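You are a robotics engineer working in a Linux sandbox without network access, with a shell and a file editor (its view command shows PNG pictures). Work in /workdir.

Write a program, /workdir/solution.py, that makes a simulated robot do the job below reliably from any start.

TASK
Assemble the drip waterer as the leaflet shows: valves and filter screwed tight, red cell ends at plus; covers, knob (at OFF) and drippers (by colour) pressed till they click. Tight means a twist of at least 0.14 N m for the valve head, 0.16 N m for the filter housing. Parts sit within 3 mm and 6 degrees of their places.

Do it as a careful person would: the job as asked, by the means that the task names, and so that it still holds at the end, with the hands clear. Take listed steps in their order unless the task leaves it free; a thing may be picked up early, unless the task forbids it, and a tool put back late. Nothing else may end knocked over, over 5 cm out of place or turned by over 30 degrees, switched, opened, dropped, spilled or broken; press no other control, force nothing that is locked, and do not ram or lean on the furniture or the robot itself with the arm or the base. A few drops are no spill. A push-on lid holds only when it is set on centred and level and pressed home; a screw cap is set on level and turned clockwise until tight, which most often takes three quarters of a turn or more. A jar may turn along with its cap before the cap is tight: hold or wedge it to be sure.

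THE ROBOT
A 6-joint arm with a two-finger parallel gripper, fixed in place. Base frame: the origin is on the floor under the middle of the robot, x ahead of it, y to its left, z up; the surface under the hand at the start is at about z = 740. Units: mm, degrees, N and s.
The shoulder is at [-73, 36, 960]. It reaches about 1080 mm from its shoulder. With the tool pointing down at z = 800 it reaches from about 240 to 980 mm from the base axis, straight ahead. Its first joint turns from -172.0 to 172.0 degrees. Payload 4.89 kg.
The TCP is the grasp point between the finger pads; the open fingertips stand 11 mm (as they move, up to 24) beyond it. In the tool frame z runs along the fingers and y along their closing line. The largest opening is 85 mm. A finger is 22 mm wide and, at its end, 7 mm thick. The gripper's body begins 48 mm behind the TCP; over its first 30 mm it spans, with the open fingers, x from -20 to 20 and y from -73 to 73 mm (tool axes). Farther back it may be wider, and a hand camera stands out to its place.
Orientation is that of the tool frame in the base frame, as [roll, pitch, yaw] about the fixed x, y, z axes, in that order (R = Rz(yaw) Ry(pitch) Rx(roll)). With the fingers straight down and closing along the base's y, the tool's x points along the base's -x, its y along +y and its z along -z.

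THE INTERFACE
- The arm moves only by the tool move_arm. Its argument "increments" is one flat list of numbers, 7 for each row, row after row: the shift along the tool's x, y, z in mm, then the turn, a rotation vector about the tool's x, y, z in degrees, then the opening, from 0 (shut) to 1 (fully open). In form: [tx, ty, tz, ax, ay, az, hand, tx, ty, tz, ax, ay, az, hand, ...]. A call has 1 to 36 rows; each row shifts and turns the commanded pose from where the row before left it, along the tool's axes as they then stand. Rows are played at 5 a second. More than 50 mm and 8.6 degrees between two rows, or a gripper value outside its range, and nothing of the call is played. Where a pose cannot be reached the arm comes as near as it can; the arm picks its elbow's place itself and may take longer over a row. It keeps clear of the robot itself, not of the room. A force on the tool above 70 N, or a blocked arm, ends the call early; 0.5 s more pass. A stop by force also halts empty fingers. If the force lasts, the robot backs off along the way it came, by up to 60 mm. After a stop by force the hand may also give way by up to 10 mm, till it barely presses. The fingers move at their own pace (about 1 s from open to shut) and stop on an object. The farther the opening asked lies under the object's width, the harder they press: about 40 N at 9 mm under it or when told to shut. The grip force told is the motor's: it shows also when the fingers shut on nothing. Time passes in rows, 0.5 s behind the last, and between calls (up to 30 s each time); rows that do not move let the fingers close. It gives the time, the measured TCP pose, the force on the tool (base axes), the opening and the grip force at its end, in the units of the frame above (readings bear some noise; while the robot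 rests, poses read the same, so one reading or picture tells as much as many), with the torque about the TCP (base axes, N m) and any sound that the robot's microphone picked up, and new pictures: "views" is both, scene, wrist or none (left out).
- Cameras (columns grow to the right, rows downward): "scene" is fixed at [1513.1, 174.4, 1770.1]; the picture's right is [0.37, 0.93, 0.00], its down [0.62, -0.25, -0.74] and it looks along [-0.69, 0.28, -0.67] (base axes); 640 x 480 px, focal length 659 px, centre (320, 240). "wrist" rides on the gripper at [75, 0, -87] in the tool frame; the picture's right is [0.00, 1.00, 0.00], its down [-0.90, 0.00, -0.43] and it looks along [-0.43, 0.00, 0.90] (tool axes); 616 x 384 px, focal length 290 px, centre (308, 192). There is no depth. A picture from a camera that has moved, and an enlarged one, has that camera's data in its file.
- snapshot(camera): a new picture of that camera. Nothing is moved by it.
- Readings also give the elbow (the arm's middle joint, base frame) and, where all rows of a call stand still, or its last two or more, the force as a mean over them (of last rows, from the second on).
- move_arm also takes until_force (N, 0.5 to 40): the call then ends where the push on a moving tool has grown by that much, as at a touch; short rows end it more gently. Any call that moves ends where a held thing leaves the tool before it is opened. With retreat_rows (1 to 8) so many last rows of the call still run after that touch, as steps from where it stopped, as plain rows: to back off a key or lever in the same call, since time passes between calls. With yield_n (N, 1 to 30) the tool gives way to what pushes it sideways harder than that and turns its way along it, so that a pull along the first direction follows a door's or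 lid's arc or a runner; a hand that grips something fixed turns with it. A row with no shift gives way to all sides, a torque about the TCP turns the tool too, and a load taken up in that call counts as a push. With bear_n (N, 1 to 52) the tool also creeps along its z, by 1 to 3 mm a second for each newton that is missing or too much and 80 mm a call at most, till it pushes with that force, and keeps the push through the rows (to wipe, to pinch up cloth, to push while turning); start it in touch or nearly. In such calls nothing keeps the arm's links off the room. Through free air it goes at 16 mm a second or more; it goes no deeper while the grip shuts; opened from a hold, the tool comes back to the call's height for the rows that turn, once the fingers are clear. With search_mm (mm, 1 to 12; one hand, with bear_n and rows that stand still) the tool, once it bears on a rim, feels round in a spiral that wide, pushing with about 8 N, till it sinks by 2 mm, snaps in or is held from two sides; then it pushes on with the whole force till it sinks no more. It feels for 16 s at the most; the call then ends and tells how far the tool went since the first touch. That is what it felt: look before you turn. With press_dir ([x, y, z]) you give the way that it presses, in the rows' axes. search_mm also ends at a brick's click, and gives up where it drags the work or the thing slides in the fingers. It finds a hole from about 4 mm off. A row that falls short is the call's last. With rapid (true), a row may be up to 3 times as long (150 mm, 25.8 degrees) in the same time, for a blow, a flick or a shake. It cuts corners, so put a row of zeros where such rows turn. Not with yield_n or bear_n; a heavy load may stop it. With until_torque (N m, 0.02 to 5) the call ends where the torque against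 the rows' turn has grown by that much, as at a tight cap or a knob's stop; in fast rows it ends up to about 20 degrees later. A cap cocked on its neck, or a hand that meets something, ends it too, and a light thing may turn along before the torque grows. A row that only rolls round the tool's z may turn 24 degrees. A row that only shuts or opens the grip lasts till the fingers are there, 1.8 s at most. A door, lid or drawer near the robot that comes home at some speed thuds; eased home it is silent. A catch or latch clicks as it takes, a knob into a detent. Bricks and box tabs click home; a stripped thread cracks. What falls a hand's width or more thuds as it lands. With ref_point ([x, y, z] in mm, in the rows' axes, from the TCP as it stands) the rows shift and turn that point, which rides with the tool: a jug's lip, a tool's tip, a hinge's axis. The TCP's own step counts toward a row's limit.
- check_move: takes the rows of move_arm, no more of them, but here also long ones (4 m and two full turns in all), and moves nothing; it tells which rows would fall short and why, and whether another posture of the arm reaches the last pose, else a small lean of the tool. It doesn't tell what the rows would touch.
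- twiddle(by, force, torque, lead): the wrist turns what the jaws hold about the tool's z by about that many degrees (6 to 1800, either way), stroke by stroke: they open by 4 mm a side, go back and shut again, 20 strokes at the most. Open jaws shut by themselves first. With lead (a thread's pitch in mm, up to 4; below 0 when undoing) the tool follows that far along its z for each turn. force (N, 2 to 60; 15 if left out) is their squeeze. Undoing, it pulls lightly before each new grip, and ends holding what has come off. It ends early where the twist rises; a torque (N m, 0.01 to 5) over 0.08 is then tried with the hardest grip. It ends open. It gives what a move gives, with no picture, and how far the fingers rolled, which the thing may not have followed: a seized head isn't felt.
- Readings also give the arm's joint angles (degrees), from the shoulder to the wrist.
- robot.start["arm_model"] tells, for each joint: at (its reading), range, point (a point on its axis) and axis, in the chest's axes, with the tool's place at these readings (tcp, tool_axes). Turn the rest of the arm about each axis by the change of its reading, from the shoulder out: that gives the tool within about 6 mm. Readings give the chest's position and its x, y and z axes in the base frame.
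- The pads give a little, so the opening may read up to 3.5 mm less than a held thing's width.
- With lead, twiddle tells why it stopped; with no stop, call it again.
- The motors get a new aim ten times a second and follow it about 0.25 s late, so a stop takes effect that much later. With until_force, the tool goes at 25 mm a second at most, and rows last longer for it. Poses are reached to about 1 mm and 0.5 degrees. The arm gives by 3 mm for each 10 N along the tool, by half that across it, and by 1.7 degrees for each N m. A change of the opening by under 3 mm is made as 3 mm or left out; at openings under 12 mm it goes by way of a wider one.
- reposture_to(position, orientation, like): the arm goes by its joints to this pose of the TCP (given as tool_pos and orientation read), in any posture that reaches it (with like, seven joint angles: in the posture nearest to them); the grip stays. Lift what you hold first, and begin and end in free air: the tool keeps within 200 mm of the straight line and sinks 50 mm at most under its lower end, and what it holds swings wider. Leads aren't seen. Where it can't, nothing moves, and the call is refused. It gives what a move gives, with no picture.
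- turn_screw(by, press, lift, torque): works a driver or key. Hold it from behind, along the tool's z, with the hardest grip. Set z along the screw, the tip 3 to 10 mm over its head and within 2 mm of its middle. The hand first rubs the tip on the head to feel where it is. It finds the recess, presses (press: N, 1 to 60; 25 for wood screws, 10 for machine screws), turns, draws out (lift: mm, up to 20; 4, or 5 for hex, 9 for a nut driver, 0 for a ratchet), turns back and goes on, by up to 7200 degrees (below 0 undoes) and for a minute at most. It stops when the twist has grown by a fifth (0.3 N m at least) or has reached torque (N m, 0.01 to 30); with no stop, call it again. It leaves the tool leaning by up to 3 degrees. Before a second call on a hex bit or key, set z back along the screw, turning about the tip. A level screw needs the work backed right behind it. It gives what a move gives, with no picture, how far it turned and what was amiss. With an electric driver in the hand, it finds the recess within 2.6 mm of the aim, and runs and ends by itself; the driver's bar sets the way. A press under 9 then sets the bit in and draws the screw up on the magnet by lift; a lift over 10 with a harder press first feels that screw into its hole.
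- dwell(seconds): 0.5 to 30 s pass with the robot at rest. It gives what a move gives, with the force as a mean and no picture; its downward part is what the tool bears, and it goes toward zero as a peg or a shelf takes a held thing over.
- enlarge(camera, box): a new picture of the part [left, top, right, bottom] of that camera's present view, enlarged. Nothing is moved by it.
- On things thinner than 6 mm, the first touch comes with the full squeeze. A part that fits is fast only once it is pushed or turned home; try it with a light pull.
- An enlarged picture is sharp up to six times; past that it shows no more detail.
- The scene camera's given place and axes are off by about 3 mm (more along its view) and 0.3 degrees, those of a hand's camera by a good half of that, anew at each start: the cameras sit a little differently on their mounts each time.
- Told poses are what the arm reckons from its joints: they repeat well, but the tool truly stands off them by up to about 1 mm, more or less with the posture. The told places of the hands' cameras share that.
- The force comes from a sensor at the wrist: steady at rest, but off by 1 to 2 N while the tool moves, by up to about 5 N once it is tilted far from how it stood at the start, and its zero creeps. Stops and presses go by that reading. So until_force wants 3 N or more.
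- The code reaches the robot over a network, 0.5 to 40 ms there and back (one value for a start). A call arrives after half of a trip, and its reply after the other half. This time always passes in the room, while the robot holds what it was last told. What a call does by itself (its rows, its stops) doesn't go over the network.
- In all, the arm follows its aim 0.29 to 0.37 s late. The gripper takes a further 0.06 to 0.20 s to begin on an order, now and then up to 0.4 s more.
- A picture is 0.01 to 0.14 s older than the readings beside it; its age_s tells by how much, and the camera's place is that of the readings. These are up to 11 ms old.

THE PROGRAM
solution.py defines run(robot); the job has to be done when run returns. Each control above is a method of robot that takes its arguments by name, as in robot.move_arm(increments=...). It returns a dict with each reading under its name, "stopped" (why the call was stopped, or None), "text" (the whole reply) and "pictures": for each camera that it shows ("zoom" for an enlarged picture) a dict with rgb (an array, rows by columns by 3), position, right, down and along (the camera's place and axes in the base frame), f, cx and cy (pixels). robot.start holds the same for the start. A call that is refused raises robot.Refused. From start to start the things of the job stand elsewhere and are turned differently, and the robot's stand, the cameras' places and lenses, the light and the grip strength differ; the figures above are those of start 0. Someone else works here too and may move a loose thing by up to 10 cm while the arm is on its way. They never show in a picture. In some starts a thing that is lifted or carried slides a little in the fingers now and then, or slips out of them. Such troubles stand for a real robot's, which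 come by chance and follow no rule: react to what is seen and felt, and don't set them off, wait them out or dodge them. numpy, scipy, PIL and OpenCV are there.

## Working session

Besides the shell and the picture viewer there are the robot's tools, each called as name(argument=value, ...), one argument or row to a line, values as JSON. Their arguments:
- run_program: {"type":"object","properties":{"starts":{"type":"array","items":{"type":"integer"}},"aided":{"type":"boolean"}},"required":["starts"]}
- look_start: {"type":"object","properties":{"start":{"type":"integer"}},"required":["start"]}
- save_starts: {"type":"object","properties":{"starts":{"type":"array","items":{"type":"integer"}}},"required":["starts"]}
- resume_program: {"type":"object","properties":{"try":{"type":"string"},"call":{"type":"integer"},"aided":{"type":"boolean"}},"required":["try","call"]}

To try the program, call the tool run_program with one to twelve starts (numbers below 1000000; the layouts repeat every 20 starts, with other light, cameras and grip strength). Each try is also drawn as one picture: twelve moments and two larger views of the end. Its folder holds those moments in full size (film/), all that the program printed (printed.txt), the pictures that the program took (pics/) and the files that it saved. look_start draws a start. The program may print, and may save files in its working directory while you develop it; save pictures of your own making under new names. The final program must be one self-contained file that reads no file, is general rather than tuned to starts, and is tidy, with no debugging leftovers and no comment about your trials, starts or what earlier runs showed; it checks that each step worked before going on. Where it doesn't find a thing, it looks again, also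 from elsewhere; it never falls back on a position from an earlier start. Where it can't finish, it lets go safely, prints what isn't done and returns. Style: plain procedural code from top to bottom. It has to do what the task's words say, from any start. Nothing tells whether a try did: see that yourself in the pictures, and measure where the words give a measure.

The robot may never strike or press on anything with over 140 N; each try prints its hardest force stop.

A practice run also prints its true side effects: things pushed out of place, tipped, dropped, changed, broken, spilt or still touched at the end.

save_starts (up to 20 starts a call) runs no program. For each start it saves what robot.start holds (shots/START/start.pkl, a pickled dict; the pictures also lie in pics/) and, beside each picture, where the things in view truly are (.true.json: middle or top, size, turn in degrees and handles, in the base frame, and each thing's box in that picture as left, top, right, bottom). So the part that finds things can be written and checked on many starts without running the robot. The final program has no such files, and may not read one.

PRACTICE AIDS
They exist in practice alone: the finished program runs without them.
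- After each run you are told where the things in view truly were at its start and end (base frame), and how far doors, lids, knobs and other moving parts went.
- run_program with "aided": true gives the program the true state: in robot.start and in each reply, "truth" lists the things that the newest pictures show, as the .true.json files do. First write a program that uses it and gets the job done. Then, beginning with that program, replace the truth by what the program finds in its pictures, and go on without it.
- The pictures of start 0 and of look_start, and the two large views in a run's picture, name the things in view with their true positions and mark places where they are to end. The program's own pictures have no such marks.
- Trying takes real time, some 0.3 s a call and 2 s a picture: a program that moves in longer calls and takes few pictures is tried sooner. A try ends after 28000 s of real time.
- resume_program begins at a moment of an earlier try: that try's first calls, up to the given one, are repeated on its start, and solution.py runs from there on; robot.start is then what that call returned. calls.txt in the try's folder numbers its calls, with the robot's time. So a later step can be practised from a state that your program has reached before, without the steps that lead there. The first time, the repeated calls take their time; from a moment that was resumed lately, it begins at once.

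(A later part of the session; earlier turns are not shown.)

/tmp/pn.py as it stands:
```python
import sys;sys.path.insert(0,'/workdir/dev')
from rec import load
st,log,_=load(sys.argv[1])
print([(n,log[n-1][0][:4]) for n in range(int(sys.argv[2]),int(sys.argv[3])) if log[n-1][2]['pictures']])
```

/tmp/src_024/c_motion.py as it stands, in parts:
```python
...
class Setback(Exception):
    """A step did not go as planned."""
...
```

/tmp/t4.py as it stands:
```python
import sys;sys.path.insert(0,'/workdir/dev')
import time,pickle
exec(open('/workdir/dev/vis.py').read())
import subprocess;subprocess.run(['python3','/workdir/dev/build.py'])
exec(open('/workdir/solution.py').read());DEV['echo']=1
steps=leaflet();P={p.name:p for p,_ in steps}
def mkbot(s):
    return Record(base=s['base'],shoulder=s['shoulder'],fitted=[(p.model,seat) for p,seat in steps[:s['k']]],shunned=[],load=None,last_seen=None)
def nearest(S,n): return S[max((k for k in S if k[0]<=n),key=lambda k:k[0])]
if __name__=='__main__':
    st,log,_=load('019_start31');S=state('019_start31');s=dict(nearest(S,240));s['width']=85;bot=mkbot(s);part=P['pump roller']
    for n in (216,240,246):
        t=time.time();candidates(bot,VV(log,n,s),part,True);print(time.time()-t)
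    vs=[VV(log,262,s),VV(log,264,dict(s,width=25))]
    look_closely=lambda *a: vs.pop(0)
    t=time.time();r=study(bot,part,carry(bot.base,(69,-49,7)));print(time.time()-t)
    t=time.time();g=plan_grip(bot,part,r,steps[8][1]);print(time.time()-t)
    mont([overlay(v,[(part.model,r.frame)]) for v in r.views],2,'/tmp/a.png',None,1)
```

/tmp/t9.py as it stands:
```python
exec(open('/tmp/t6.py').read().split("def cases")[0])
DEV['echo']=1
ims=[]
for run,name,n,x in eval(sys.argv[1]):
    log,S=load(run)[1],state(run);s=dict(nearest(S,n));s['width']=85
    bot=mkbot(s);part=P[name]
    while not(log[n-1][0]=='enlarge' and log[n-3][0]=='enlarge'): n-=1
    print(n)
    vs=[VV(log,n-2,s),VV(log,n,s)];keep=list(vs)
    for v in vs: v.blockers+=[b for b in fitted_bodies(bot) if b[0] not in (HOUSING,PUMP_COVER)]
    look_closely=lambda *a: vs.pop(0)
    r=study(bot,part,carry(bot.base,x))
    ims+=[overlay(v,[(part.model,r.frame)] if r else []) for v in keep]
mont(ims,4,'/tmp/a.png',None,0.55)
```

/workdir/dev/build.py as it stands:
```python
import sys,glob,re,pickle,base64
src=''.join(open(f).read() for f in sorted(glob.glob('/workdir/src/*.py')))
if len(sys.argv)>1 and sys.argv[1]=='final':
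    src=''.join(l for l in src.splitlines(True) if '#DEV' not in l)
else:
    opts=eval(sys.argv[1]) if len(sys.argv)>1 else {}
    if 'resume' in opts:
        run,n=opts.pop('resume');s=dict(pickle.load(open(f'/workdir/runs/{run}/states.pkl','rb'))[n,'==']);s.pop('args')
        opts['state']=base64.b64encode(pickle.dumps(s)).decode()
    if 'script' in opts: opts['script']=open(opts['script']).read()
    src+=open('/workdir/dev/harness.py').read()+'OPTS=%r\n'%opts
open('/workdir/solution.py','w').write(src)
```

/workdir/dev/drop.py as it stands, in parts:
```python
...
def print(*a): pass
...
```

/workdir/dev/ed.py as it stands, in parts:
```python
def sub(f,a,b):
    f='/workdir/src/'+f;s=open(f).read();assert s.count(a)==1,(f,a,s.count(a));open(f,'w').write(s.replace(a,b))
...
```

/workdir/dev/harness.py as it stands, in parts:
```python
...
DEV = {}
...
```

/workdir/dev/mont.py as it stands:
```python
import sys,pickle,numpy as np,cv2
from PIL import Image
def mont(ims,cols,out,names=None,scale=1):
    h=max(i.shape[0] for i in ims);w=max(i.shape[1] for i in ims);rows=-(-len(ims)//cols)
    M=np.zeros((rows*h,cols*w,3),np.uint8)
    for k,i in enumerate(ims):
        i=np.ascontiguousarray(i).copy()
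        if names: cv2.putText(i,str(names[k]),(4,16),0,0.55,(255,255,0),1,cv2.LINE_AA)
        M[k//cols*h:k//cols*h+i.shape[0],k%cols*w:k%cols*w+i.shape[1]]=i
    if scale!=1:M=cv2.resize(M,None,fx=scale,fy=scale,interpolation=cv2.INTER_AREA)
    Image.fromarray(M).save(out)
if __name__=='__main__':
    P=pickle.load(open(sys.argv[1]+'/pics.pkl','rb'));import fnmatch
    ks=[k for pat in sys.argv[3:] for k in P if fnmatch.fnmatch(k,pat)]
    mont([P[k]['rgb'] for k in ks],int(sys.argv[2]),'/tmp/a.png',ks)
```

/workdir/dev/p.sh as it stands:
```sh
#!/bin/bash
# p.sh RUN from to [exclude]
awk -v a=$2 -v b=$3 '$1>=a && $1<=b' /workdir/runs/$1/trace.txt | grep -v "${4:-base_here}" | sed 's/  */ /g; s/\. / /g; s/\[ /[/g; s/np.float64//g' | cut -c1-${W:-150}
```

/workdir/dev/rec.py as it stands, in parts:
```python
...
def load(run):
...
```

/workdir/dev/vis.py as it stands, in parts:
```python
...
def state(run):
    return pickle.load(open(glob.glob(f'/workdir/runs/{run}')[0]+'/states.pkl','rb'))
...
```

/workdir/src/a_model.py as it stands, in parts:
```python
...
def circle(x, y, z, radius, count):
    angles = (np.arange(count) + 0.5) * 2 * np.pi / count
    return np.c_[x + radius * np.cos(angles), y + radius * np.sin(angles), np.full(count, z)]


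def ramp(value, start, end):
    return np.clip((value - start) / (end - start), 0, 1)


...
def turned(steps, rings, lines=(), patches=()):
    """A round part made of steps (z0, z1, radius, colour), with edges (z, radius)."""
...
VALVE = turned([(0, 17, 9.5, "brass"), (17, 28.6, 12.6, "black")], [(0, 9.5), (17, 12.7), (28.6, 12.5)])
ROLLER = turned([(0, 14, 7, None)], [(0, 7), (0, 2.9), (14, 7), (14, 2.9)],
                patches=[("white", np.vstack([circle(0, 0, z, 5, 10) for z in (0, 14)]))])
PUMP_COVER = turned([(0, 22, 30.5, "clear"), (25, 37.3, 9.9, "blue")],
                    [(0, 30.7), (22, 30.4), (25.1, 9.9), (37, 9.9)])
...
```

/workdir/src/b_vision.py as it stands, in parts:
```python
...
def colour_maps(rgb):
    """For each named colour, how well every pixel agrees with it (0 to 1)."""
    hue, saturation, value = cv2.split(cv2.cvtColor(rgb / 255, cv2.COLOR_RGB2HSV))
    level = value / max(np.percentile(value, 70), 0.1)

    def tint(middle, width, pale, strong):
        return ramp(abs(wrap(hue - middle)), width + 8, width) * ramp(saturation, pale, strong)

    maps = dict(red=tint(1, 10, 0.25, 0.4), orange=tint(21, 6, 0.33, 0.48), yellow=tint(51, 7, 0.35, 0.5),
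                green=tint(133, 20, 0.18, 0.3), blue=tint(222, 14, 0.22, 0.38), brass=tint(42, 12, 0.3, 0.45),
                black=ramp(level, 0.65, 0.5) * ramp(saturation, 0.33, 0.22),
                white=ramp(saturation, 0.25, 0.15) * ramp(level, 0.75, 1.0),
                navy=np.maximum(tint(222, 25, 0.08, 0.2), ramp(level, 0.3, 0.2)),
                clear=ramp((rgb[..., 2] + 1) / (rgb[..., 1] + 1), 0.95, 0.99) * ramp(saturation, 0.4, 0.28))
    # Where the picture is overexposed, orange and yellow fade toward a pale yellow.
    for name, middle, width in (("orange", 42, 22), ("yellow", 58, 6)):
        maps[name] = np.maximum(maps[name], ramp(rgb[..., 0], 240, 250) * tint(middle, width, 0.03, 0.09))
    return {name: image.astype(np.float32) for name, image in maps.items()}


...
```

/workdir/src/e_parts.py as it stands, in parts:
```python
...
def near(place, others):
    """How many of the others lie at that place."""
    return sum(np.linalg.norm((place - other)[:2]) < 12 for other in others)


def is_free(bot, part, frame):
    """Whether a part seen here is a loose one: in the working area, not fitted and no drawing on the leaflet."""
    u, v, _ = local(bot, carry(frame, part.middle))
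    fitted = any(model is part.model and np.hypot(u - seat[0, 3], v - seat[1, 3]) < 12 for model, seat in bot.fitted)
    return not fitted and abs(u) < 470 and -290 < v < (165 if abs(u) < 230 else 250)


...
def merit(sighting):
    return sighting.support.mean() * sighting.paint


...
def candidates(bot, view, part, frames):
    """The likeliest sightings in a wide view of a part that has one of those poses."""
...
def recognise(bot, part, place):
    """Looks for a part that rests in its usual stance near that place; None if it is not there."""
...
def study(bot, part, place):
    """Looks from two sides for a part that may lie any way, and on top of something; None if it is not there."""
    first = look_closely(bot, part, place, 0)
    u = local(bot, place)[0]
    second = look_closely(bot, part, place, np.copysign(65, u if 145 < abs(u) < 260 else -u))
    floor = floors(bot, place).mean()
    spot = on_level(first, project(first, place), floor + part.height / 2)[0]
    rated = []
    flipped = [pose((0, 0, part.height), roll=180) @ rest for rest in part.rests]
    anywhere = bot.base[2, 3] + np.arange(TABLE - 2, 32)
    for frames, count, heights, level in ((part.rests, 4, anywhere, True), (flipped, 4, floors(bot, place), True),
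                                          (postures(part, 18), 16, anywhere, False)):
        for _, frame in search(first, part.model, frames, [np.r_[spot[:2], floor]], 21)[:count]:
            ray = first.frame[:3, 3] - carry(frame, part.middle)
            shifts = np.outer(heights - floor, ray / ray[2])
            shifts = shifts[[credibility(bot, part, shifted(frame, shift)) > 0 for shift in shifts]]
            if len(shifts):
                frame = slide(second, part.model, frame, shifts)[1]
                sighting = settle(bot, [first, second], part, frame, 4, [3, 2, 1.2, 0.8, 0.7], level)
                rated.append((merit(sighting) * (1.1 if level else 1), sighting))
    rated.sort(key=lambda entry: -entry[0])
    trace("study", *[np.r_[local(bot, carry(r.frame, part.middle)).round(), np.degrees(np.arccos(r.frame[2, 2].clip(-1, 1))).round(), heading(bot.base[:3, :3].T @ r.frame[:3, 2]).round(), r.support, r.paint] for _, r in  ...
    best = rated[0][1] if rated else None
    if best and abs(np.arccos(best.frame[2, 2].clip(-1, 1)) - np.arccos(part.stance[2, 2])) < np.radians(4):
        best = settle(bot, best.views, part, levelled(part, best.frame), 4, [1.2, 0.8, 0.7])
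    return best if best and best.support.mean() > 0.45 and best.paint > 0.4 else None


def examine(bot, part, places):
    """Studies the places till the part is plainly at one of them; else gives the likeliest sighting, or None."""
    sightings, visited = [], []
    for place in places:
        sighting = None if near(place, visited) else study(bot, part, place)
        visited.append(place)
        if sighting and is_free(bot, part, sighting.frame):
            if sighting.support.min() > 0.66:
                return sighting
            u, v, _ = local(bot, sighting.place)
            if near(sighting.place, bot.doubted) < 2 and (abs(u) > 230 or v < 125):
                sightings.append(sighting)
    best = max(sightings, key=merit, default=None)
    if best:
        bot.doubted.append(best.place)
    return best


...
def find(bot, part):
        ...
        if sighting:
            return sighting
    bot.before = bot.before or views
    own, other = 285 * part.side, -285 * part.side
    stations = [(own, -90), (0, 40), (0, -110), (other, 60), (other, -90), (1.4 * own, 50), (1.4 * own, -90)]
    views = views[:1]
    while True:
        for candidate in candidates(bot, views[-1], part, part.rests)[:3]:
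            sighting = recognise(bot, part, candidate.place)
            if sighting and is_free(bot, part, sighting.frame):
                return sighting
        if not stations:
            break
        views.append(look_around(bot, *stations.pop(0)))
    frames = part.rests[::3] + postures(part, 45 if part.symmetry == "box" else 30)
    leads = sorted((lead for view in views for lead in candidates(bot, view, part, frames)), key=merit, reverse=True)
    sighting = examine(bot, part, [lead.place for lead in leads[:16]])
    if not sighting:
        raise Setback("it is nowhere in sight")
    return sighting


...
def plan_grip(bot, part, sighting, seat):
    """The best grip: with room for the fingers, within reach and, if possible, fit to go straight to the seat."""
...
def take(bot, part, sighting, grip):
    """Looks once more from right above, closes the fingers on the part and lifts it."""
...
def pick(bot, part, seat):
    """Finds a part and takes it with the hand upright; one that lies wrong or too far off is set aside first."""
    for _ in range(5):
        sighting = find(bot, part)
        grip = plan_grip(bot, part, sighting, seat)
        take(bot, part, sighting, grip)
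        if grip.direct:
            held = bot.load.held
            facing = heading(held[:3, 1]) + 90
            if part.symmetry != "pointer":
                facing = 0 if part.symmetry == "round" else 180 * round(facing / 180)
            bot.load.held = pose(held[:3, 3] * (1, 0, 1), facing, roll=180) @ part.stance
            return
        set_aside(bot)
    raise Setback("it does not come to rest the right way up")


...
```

```bash
cd /workdir; grep -n "==" runs/025_start58/trace.txt | tail -3; grep -n "==" runs/025_start62/trace.txt | tail -3; N=$(grep "==" runs/025_start58/trace.txt | tail -1 | cut -d' ' -f1); dev/p.sh 025_start58 $N $((N+45)) | cut -c1-140; echo; N=$(grep "==" runs/025_start62/trace.txt | tail -2 | head -1| cut -d' ' -f1); python3 dev/story.py 025_start62 roller $N 480 'base_here|candid|in hand|seated|top press|change' | cut -c1-5000
```

```text
42:93 == valve head 301.7
54:117 == valve head 409.0
66:144 == valve head 523.6
79:165 == pump roller 614.9
90:188 == pump roller 644.5
160:308 == pump roller 824.1
144 seated [0.11 0.07 -0.09 -0 ] [0.83] [0.92]
144 == valve head 523.6
148 candidates [-37 69 14 0.29 0.54] [-42 53 14 0.24 0.56] [-380 -90 -14 0 0.]
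150 recognise [-21.58 65.49 -0.01] [0.36] 0.81
152 candidates [-415 -237 -14 0 0.]
154 candidates [311 -80 -13 0.5 0.52] [66 70 14 0.23 0.96] [-292 44 -14 0.17 0.39] [140 -93 -14 0 0.] [-130 -109 -14 0 0.] [176 -191 -14 0 0
156 recognise [325.91 -87.1 -26.18] [0.73] 0.93
156 plan 690 True 150 0 (False, 0) 8 0.14
158 closer [325.87 -87.02 -24.98] [0.7 0.21]
158 TROUBLE it is no longer where it was seen
163 change [-213 81 -15.] 0.63
163 change [-218 53 -15.] 0.58
163 change [-138 127 -15.] 0.56
163 change [-101 112 -15.] 0.56
163 change [-156 147 -15.] 0.55
163 change [-115 159 -15.] 0.55
167 study [-198 71 -12 71 -6 0.24 0.17 0.28]
171 study
175 study
179 study [-122 107 -10 100 165 0.39 0.4 0.31] [-103 103 -12 35 20 0.3 0.56 0.23] [-113 102 -15 89 -178 0.2 0.27 0.33]
179 candidates [-37 68 14 0.31 0.57] [-42 53 14 0.27 0.57] [-382 -90 -14 0 0.]
181 recognise [-19.79 63.93 -0 ] [0.29] 0.87
183 recognise [-32.71 65.05 0.02] [0.46] 0.49
183 plan 669 True 60 0 (False, 0) 8 0.2
185 closer [-32.52 65.27 -1.31] [0.45 0.23]
185 TROUBLE it is no longer where it was seen

## 025_start62 roller
188 == pump roller 644.5 | 194 recognise [314.12 6.27 -30.13] [0.96] 1.0 | 194 plan 690 True 30 0 (False, 0) 6.5 0.06 | 195   TRUE [291, -92, -17] tilt 0 yaw -5 | 196 closer [314.13 6.57 -27.81] [0.96 0.02] | 196 TROUBLE it is no longer where it was seen | 205 study [292 -91 -19 180 131 0.92 0.97 1] | 205 plan 306 False 45 0 (False, 0) 2.0 0.91 | 207 closer [291.95 -90.58 -12.59] [0.95 0.95 0.89] | 210 grip 14.0 [0.41 0.56 0.36] 1168.2 | 211   TRUE [292, -92, -5] tilt 0 yaw -5 | 211 aside ((25.0), (154.20505199533835)) | 212   TRUE [95, -4, 27] tilt 25 yaw 126 | 213   TRUE [94, -5, 12] tilt 25 yaw 126 | 213 >> 685.2 14.0 None stopped in row 11: the force on the tool passed its limit at 70 N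 (the readin | 215   TRUE [98, -6, 9] tilt 0 yaw 118 | 221 study [98 -5 7 180 131 0.95 0.94 1] | 221 plan 329 False 105 0 (False, 0) 2.09 0.96 | 223 closer [97.87 -4.96 13.73] [0.95 0.91 0.91] | 226 grip 13.5 [-0.19 -0.39 0.14] 1270.1 | 227   TRUE [98, -6, 21] tilt 0 yaw 118 | 227 aside ((25.0), (154.70849053857452)) | 228   TRUE [91, 20, 9] tilt 180 yaw 88 | 228 >> 707.2 0.0 None stopped in row 10: the held thing left the tool; the commanded pose is now the | 228 TROUBLE it left the fingers | 237 study [92 21 7 180 131 0.95 0.88 1] | 237 plan 11 False 91 26 (False, -9) 1.11 0.94 | 239 closer [91.53 20.75 14.1] [0.95 0.86 0.89] | 242 grip 14.0 [0.13 0.04 0.38] 1295.8 | 243   TRUE [91, 20, 21] tilt 180 yaw 88 | 243 aside ((-50.0), (103.86032698934369)) | 244   TRUE [95, -4, 35] tilt 104 yaw 171 | 245   TRUE [95, -4, 20] tilt 104 yaw 171 | 247   TRUE [99, -1, 8] tilt 90 yaw 88 | 253 study [99 2 15 77 -88 0.69 0.45 0.74] | 253 plan 90 False 91 0 (False, 0) 6.5 0.81 | 255 closer [99.11 7.75 9.84] [0.64 0.78 0.58] | 259 grip 14.0 [0.05 0.44 0.41] 1273.1 | 260   TRUE [99, -1, 20] tilt 90 yaw 90 | 260 aside ((-10.265928084662491), (90.0)) | 261   TRUE [95, -4, 18] tilt 90 yaw -179 | 262   TRUE [95, -4, 9] tilt 90 yaw 179 | 264   TRUE [93, -4, 8] tilt 90 yaw 179 | 270 study [95 -4 11 87 -179 0.8 0.47 0.95] | 270 plan 90 False -179 25 (False, 0) 5.83 0.64 | 272 closer [101.52 -3.81 10.43] [0.79 0.51 0.22] | 272 TROUBLE it is no longer where it was seen | 278 study [95 -4 11 88 -179 0.73 0.48 0.93] | 285 study [95 -4 11 86 -179 0.75 0.43 0.99] | 289 study [95 -4 11 90 177 0.8 0.48 0.89] | 291 recognise [214.24 13.36 -30.13] [0.87] 1.0 | 291 plan 690 True 15 0 (False, 0) 6.5 0.07 | 293 closer [214.22 13.78 -26.97] [0.87 0.95] | 296   TRUE [214, 14, -17] tilt 0 yaw -8 | 296 grip 12.7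 [0.11 -0.32 0.97] 1259.8 | 297   TRUE [214, 14, -4] tilt 0 yaw -8 | 298   TRUE [-39, 47, 37] tilt 0 yaw 66 | 301   TRUE [-39, 47, 30] tilt 0 yaw 66 | 302   TRUE [-39, 47, 12] tilt 0 yaw 66 | 302 touch -0.58 [-0.07 -0.26 -0.57] False | 308 == pump roller 824.1 | 314 recognise [94.26 -3.82 -0] [0.51] 1.0 | 314 plan 688 True 120 0 (False, 0) 6.5 0.09 | 316 closer [94.19 -3.86 -0.2] [0.49 0.24] | 316 TROUBLE it is no longer where it was seen | 325 study [-71 -60 12 94 149 0.36 0.18 0.52] | 329 study [-17 37 10 73 -84 0.37 0.32 0.72] | 333 study [-65 6 27 34 -168 0.14 0.12 0.83] | 337 study [-38 47 10 0 0 0.95 0.9 1] | 339 recognise [94.14 -3.89 0.01] [0.47] 0.99 | 339 plan 688 True 120 0 (False, 0) 6.5 0.09 | 341 closer [93.99 -4.02 -0.66] [0.45 0.32] | 341 TROUBLE it is no longer where it was seen | 350 study [-6 86 7 30 15 0.32 0.2 0.98] | 354 study [105 -42 7 5 74 0.94 0.27 0.81] | 358 study [-22 73 10 9 166 0.91 0.82 1] | 358 plan 514 False 120 3 (False, 0) 6.5 0.55 | 360 closer [104.17 -42.57 0.21] [0.88 0.26 0.26] | 360 TROUBLE it is no longer where it was seen | 369 study [-62 7 33 51 -164 0.1 0.07 0.79] | 373 study [104 -42 7 90 162 0.48 0.39 0.97] | 377 study [-20 36 8 74 -86 0.46 0.46 0.72] | 381 study [-71 -43 7 72 -180 0.03 0.55 0.9] | 381 plan 7 False 94 10 (False, -9) 1.38 0.95 | 383 closer [-22.02 42.49 4.68] [0.48 0.49 0.04] | 383 TROUBLE it is no longer where it was seen | 392 study [-17 37 7 74 -77 0.48 0.3 0.62] | 396 study [-71 -44 7 14 163 0.25 0.15 0.84] | 400 study [-65 5 22 50 178 0.08 0.09 0.91] | 402 recognise [94.42 -4.04 0] [0.42] 0.99 | 404 recognise [232.4 70.78 -30.19] [0.15] 0.96 | 406 recognise [215.95 96.73 -30.2] [0.21] 0.94 | 410 recognise [94.38 -3.89 -0] [0.42] 0.98 | 412 recognise [105.28 -40.66 0.02] [0.75] 0.73 | 412 plan 294 True 75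 0 (False, 0) 6.5 0.18 | 414 closer [105.24 -40.53 -0.35] [0.65 0.45] | 418 grip 5.7 [-0.47 0 -0.25] 1250.9 | 419 TROUBLE the grip missed | 428 study [-17 37 7 75 -77 0.48 0.23 0.69] | 432 study [-71 -44 6 13 160 0.25 0.11 0.83] | 436 study [-72 3 41 37 -164 0.16 0.15 0.98] | 438 recognise [94.15 -3.86 -0.01] [0.47] 1.0 | 438 plan 688 True 120 0 (False, 0) 6.5 0.09 | 440 closer [94.02 -4.01 -0.61] [0.44 0.29] | 440 TROUBLE it is no longer where it was seen | 449 study [-87 -58 36 89 160 0.18 0.13 0.95] | 453 study | 457 study [-8 64 7 92 26 0.48 0.19 0.7] | 461 study [-69 -35 14 0 0 0.19 0.11 0.86] | 463 recognise [94.29 -3.8 0] [0.55] 1.0 | 463 plan 688 True 120 0 (False, 0) 6.5 0.09 | 46
```

```bash
cd /workdir && python3 /tmp/pn.py 025_start58 144 160; python3 /tmp/pn.py 025_start62 264 275; python3 - <<'E'
import sys;sys.path.insert(0,'/workdir/dev')
from rec import load
import numpy as np
st,log,_=load('025_start62')
for n in (212,213,214):
    m,k,r=log[n-1];inc=np.array(k['increments']).reshape(-1,7)
    print(n,{a:b for a,b in k.items() if a!='increments'},len(inc),inc[-1].round(1),r['tool_pos'],r['contact_force'],r['stopped'])
E
python3 dev/rec.py c=3 s=0.8 025_start58 147 156 158 025_start62 268 270 272
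```

```text
[(144, 'enla'), (147, 'snap'), (148, 'snap'), (150, 'enla'), (152, 'snap'), (154, 'snap'), (156, 'enla'), (158, 'enla')]
[(268, 'enla'), (270, 'enla'), (272, 'enla')]
212 {} 25 [ 9.7  0.  20.8 -0.  -0.   0.   0. ] [479.7, 579.7, 810.0] [0.0, 0.2, 0.5] None
213 {'until_force': 3} 11 [ 0.8  0.   1.8 -0.  -0.   0.   0. ] [480.4, 579.0, 795.4] [0.8, 0.5, 0.3] stopped in row 11: the force on the tool passed its limit at 70 N (the readings are from after the stop); the commanded pose is now the measured one
214 {} 1 [-0.  0.  0. -0.  0.  0.  0.] [480.6, 578.9, 795.8] [0.1, 0.1, 0.4] None
```

View /tmp/a.png

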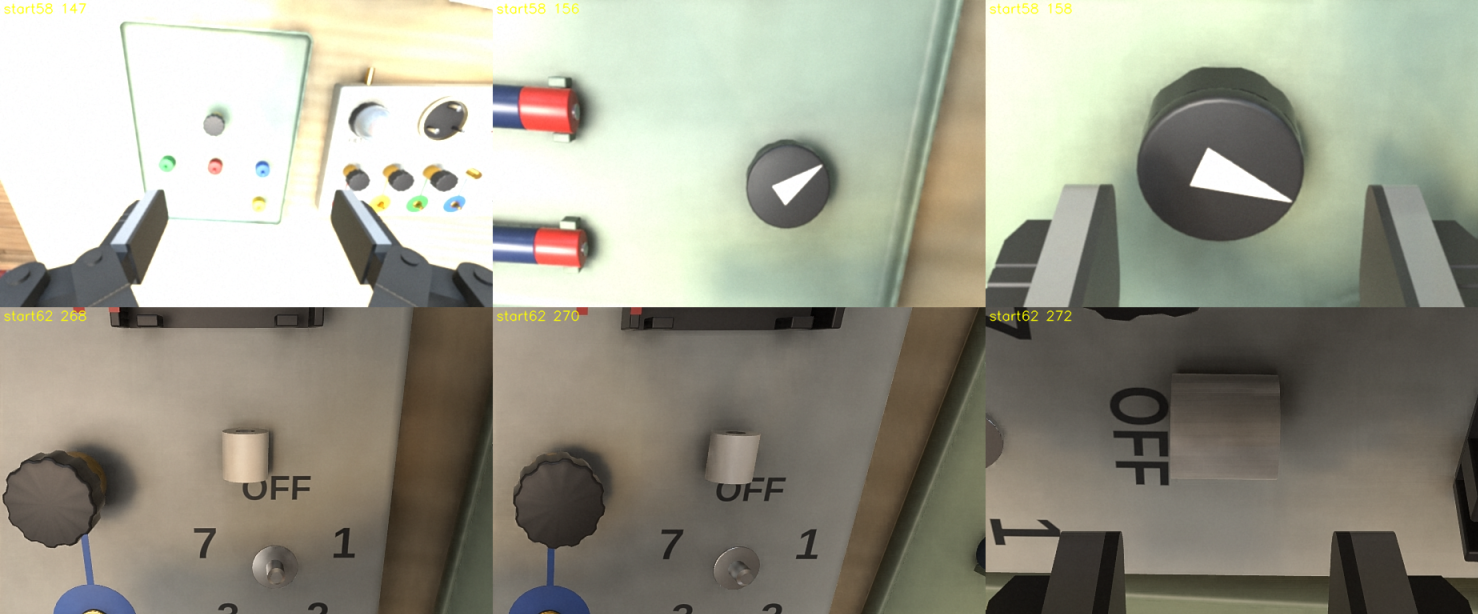

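```bash
cd /workdir && cat > /tmp/e9.py <<'E'
import sys;sys.path.insert(0,'/workdir/dev')
from ed import *
sub('e_parts.py','''@ rest for rest in part.rests]
''','''@ rest for rest in part.rests if not part.reversible]
''')
sub('e_parts.py','''    best = max(sightings, key=merit, default=None)
    if best:
        bot.doubted.append(best.place)
    return best
''','''    return max(sightings, key=merit, default=None)
''')
sub('e_parts.py','''            sighting = recognise(bot, part, candidate.place)
            if sighting and is_free(bot, part, sighting.frame):
''','''            if near(candidate.place, bot.doubted):
                sighting = examine(bot, part, [candidate.place])
            else:
                sighting = recognise(bot, part, candidate.place)
            if sighting and is_free(bot, part, sighting.frame):
''')
sub('e_parts.py','''    if not sighting:
        raise Setback("it is nowhere in sight")''','''    if not sighting:
        bot.doubted = []
        raise Setback("it is nowhere in sight")''')
sub('e_parts.py','''        grip = plan_grip(bot, part, sighting, seat)
        take(bot, part, sighting, grip)
''','''        bot.doubted.append(sighting.place)
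        grip = plan_grip(bot, part, sighting, seat)
        take(bot, part, sighting, grip)
        bot.doubted.pop()
''')
sub('e_parts.py','''rated.append((merit(sighting) * (1.1 if level else 1), sighting))''','''rated.append((sighting.support.mean() * min(sighting.paint + 0.3, 1) * (1.1 if level else 1), sighting))''')
sub('b_vision.py','''    level = value / max(np.percentile(value, 70), 0.1)
''','''    level, glare = value / max(np.percentile(value, 70), 0.1), (value > 0.97).mean()
''')
sub('b_vision.py','''black=ramp(level, 0.65, 0.5) *''','''black=ramp(level / (1 + 0.7 * glare), 0.65, 0.5) *''')
sub('b_vision.py','''                white=ramp(saturation, 0.25, 0.15) * ramp(level, 0.75, 1.0),
''','''                white=ramp(saturation, 0.25, 0.15) * ramp(level, 0.75, 1.0),
                grey=ramp(saturation, 0.3, 0.2) * ramp(level, 0.3, 0.5),
''')
sub('a_model.py','''turned([(0, 14, 7, None)], [(0, 7), (0, 2.9), (14, 7), (14, 2.9)],
                patches=[("white", np.vstack([circle(0, 0, z, 5, 10) for z in (0, 14)]))])''','''turned([(0, 14, 7, None)], [(0, 7), (0, 2.9), (14, 7), (14, 2.9)],
                patches=[("white", np.vstack([circle(0, 0, z, 5, 10) for z in (0, 14)])),
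                         ("grey", circle(0, 0, 7, 7, 14))])''')
E
python3 /tmp/e9.py; python3 /tmp/t9.py "[('025_start62','pump roller',270,(95,-4,7)),('025_start62','pump roller',253,(99,-1,7)),('025_start62','pump roller',205,(292,-91,-19)),('025_start62','pump roller',278,(95,-4,7))]" | cut -c1-250
cat > /tmp/t10.py <<'E'
exec(open('/tmp/t6.py').read().split("def cases")[0])
DEV['echo']=1
st,log,_=load('025_start58');S=state('025_start58');s=dict(nearest(S,147));s['width']=85;bot=mkbot(s)
candidates(bot,VV(log,147,s),P['valve head'],P['valve head'].rests)
E
python3 /tmp/t10.py | cut -c1-200; cat runs/02[05]*/trace.txt | awk '/ == /{p=$3 $4} / recognise \[/{n=split($0,a,"[][]"); s[p]=s[p]" "a[4]"/"substr(a[5],2)} END{for(k in s)print k,s[k]}' | python3 -c "
import sys,numpy as np
for l in sys.stdin:
    k,*v=l.split();x=np.array([[float(t) for t in e.split('/')] for e in v if '/' in e and e[0]!='/' and e[-1]!='/']);print(k,len(x),np.percentile(x[:,0],[0,10,50]).round(2),np.percentile(x[:,1],[0,10,50]).round(2))"
```

```text
270
0 study [ 94.    -5.     6.    77.   -94.     0.63   0.75   0.85] [94.   -4.    6.   91.   90.    0.74  0.73  0.63] [ 94.    -4.     6.    89.   -90.     0.73   0.72   0.64]
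253
0 study [ 99.    -0.     7.    90.   178.     0.86   0.76   0.98] [99.   -0.    7.   90.   -2.    0.86  0.76  0.97] [ 99.    -0.     7.    90.   179.     0.85   0.76   0.98]
205
0 study [292.   -91.   -19.     0.     0.     0.91   0.95   1.  ] [292.   -91.   -19.     0.    76.     0.96   0.95   1.  ] [292.   -91.   -19.     0.    18.     0.91   0.94   1.  ]
278
0 study [ 94.    -5.     6.    78.   -93.     0.7    0.73   0.88] [ 94.    -5.     6.    77.   -90.     0.67   0.67   0.88] [  95.     -4.     11.     88.   -179.      0.74    0.45    0.96]
0 candidates [-290.     44.    -14.      0.68    0.68] [-37.    68.    14.     0.31   0.59] [-42.    53.    14.     0.24   0.61] [-121.     66.     14.      0.29    0.46] [-380.  -88.  -14.    0.    0
cell789.2 1 [0.85 0.85 0.85] [0.75 0.75 0.75]
cell828.4 1 [0.87 0.87 0.87] [0.71 0.71 0.71]
knob1141.9 1 [0.84 0.84 0.84] [0.95 0.95 0.95]
knob1098.9 1 [0.96 0.96 0.96] [0.85 0.85 0.85]
knob1142.5 1 [0.91 0.91 0.91] [0.94 0.94 0.94]
cell836.0 1 [0.73 0.73 0.73] [0.62 0.62 0.62]
knob1058.5 1 [0.96 0.96 0.96] [0.98 0.98 0.98]
cell749.2 1 [0.88 0.88 0.88] [0.7 0.7 0.7]
cell804.4 1 [0.87 0.87 0.87] [0.7 0.7 0.7]
cell819.3 1 [0.86 0.86 0.86] [0.7 0.7 0.7]
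bluedripper 14 [0.86 0.87 0.91] [0.89 0.9  0.96]
cellcover 14 [0.82 0.85 0.9 ] [0.55 0.58 0.64]
filterscreen 16 [0.55 0.67 0.94] [0.72 0.72 0.76]
cell829.2 2 [0.79 0.8  0.84] [0.65 0.65 0.65]
cell774.6 1 [0.9 0.9 0.9] [0.7 0.7 0.7]
cell747.1 1 [0.9 0.9 0.9] [0.7 0.7 0.7]
knob1117.5 1 [0.94 0.94 0.94] [0.98 0.98 0.98]
pumpcover 16 [0.47 0.57 0.86] [0.88 0.88 0.96]
knob1125.1 1 [0.93 0.93 0.93] [0.98 0.98 0.98]
cell764.9 1 [0.87 0.87 0.87] [0.7 0.7 0.7]
cell830.7 1 [0.89 0.89 0.89] [0.72 0.72 0.72]
knob1169.8 1 [0.92 0.92 0.92] [0.9 0.9 0.9]
cell777.5 1 [0.85 0.85 0.85] [0.7 0.7 0.7]
knob1051.4 1 [0.87 0.87 0.87] [0.99 0.99 0.99]
yellowdripper 14 [0.83 0.88 0.9 ] [0.88 0.88 0.9 ]
knob1124.7 1 [0.93 0.93 0.93] [0.99 0.99 0.99]
knob1082.7 1 [0.93 0.93 0.93] [0.9 0.9 0.9]
knob1207.3 1 [0.96 0.96 0.96] [0.94 0.94 0.94]
pumproller 56 [0.15 0.48 0.89] [0.73 0.99 1.  ]
cell774.9 1 [0.94 0.94 0.94] [0.66 0.66 0.66]
cell772.6 1 [0.89 0.89 0.89] [0.69 0.69 0.69]
cell802.5 1 [0.88 0.88 0.88] [0.67 0.67 0.67]
valvehead 81 [0.26 0.46 0.82] [0.43 0.8  0.9 ]
knob1158.5 1 [0.91 0.91 0.91] [0.89 0.89 0.89]
cell843.2 1 [0.9 0.9 0.9] [0.75 0.75 0.75]
cell807.7 2 [0.58 0.61 0.72] [0.27 0.29 0.38]
cell772.7 1 [0.85 0.85 0.85] [0.64 0.64 0.64]
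cell802.6 1 [0.88 0.88 0.88] [0.75 0.75 0.75]
greendripper 14 [0.86 0.86 0.9 ] [0.91 0.94 0.97]
cell843.3 1 [0.8 0.8 0.8] [0.73 0.73 0.73]
knob1079.3 1 [0.9 0.9 0.9] [0.92 0.92 0.92]
cell777.9 1 [0.9 0.9 0.9] [0.68 0.68 0.68]
cell752.0 1 [0.85 0.85 0.85] [0.69 0.69 0.69]
cell824.8 1 [0.8 0.8 0.8] [0.66 0.66 0.66]
cell748.4 1 [0.91 0.91 0.91] [0.67 0.67 0.67]
reddripper 14 [0.77 0.9  0.93] [0.94 0.95 0.98]
cell801.2 1 [0.88 0.88 0.88] [0.66 0.66 0.66]
cell776.5 1 [0.83 0.83 0.83] [0.73 0.73 0.73]
cell750.4 1 [0.89 0.89 0.89] [0.69 0.69 0.69]
cell828.3 1 [0.9 0.9 0.9] [0.66 0.66 0.66]
knob1079.7 1 [0.94 0.94 0.94] [0.93 0.93 0.93]
filterhousing 17 [0.56 0.64 0.78] [0.87 0.88 0.97]
```

View /tmp/a.png

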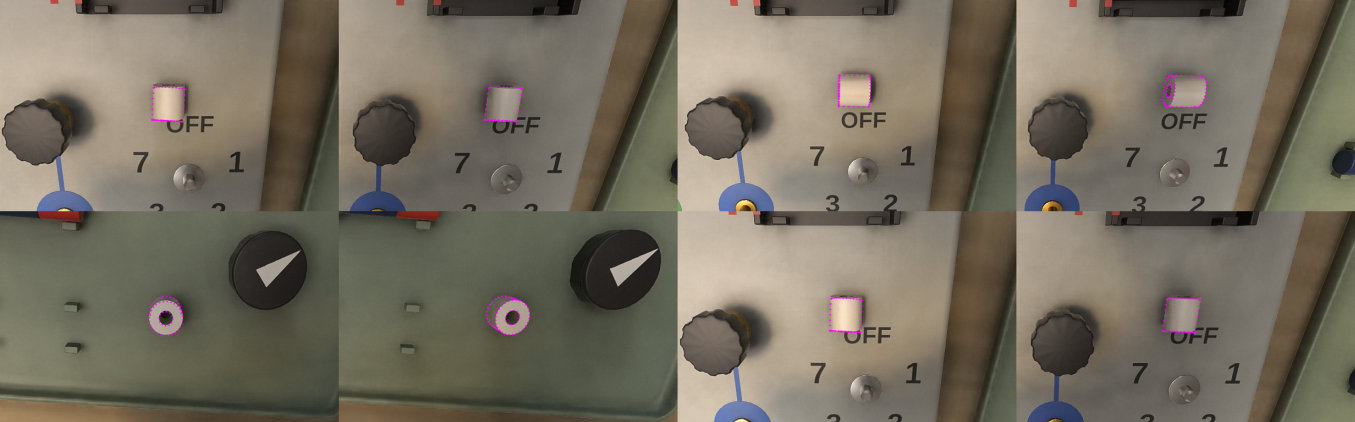

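```bash
cd /workdir && sed -i 's/min(sighting.paint + 0.3, 1)/min(sighting.paint + 0.4, 1)/' src/e_parts.py && cp /tmp/res.pkl /tmp/res_old.pkl && timeout 570 python3 /tmp/t6.py > /tmp/t6.out; python3 - <<'E'
import pickle
a=pickle.load(open('/tmp/res_old.pkl','rb'));b=pickle.load(open('/tmp/res.pkl','rb'))
print(len(a),len(b))
for x,y in zip(a,b):
    p,q=x.split(': ')[1].split(' | ')[0].split(),y.split(': ')[1].split(' | ')[0].split()
    if len(p)!=len(q) or len(p)>1 and max(abs(float(s)-float(t)) for s,t in zip(p[:4],q[:4]))>4: print(x.split(' | ')[0],'->',y.split(': ')[1])
E
```

```text
113 113
53 68 housing: - -> -24 63 33 13 0.78 0.21 0.61 | None
53 1634 dripper: 104 -4 9 93 0.69 0.75 0.84 -> 95 -4 10 87 0.83 0.87 0.53 | [95, -4, 10, 86]
54 362  roller: 87 28 12 78 0.83 0.37 0.99 -> 86 27 6 94 0.81 0.85 0.48 | [86, 29, 7, 94]
55 832 l cover: 272 10 -14 0 0.95 0.95 0.71 -> 272 10 -14 180 0.97 0.98 0.84 | None
55 1316 dripper: -89 -70 11 12 0.72 0.7 0.98 -> -90 -70 10 0 0.91 0.81 0.53 | [-90, -70, 11, 0]
56 194 ve head: -115 -15 14 12 0.67 0.58 0.97 -> -117 -14 14 0 0.68 0.6 0.46 | [-117, -14, 15, 0]
56 946  roller: -21 75 11 29 0.49 0.54 1 -> - | [-24, 72, 10, 0]
56 954  roller: -39 45 10 13 0.86 0.66 1 -> -39 47 9 0 0.94 0.87 0.92 | [-39, 47, 10, 0]
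56 1737 dripper: -95 -49 9 92 0.68 0.83 0.63 -> -88 -45 9 87 0.83 0.92 0.54 | [-88, -45, 10, 86]
57 508  roller: 113 -110 -24 14 0.47 0.57 0.9 -> 115 -109 -24 97 0.82 0.7 0.62 | [115, -108, -23, 90]
57 946 l cover: 211 39 -11 170 0.88 0.8 0.98 -> 211 39 -10 11 0.91 0.78 0.98 | None
57 973 l cover: 154 -42 1 129 0.6 0.53 1 -> 156 -40 4 135 0.91 0.85 0.97 | None
57 1710 knob: -112 56 11 161 0.76 0.62 1 -> -111 56 7 180 0.7 0.7 0.96 | None
```

```bash
cd /workdir && python3 /tmp/t9.py "[('021_start55','cell cover',832,(272,10,-14)),('021_start57','cell cover',946,(211,39,-11))]" | cut -c1-250
```

```text
832
0 study [272.    10.   -14.   180.   145.     0.97   0.98   0.84] [272.    10.   -14.   180.   139.     0.97   0.98   0.84] [272.    10.   -14.   180.   133.     0.96   0.98   0.84]
946
0 study [210.    39.   -11.     9.    -1.     0.87   0.86   0.98] [210.    40.   -10.    11.   -12.     0.7    0.89   0.98] [210.    40.   -10.    10.   -24.     0.7    0.69   0.98]
```

View /tmp/a.png

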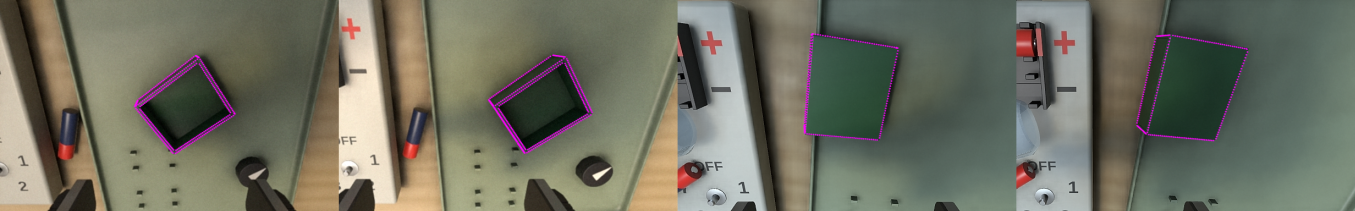

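```bash
cd /workdir && python3 dev/build.py "{'script':'dev/drop.py','p':0.3,'lives':2}" && rm -rf /tmp/src_026 && cp -r src /tmp/src_026 && df -h /workdir | tail -1
```

```text
/dev/vda        252G  5.1G   77G   7% /
```

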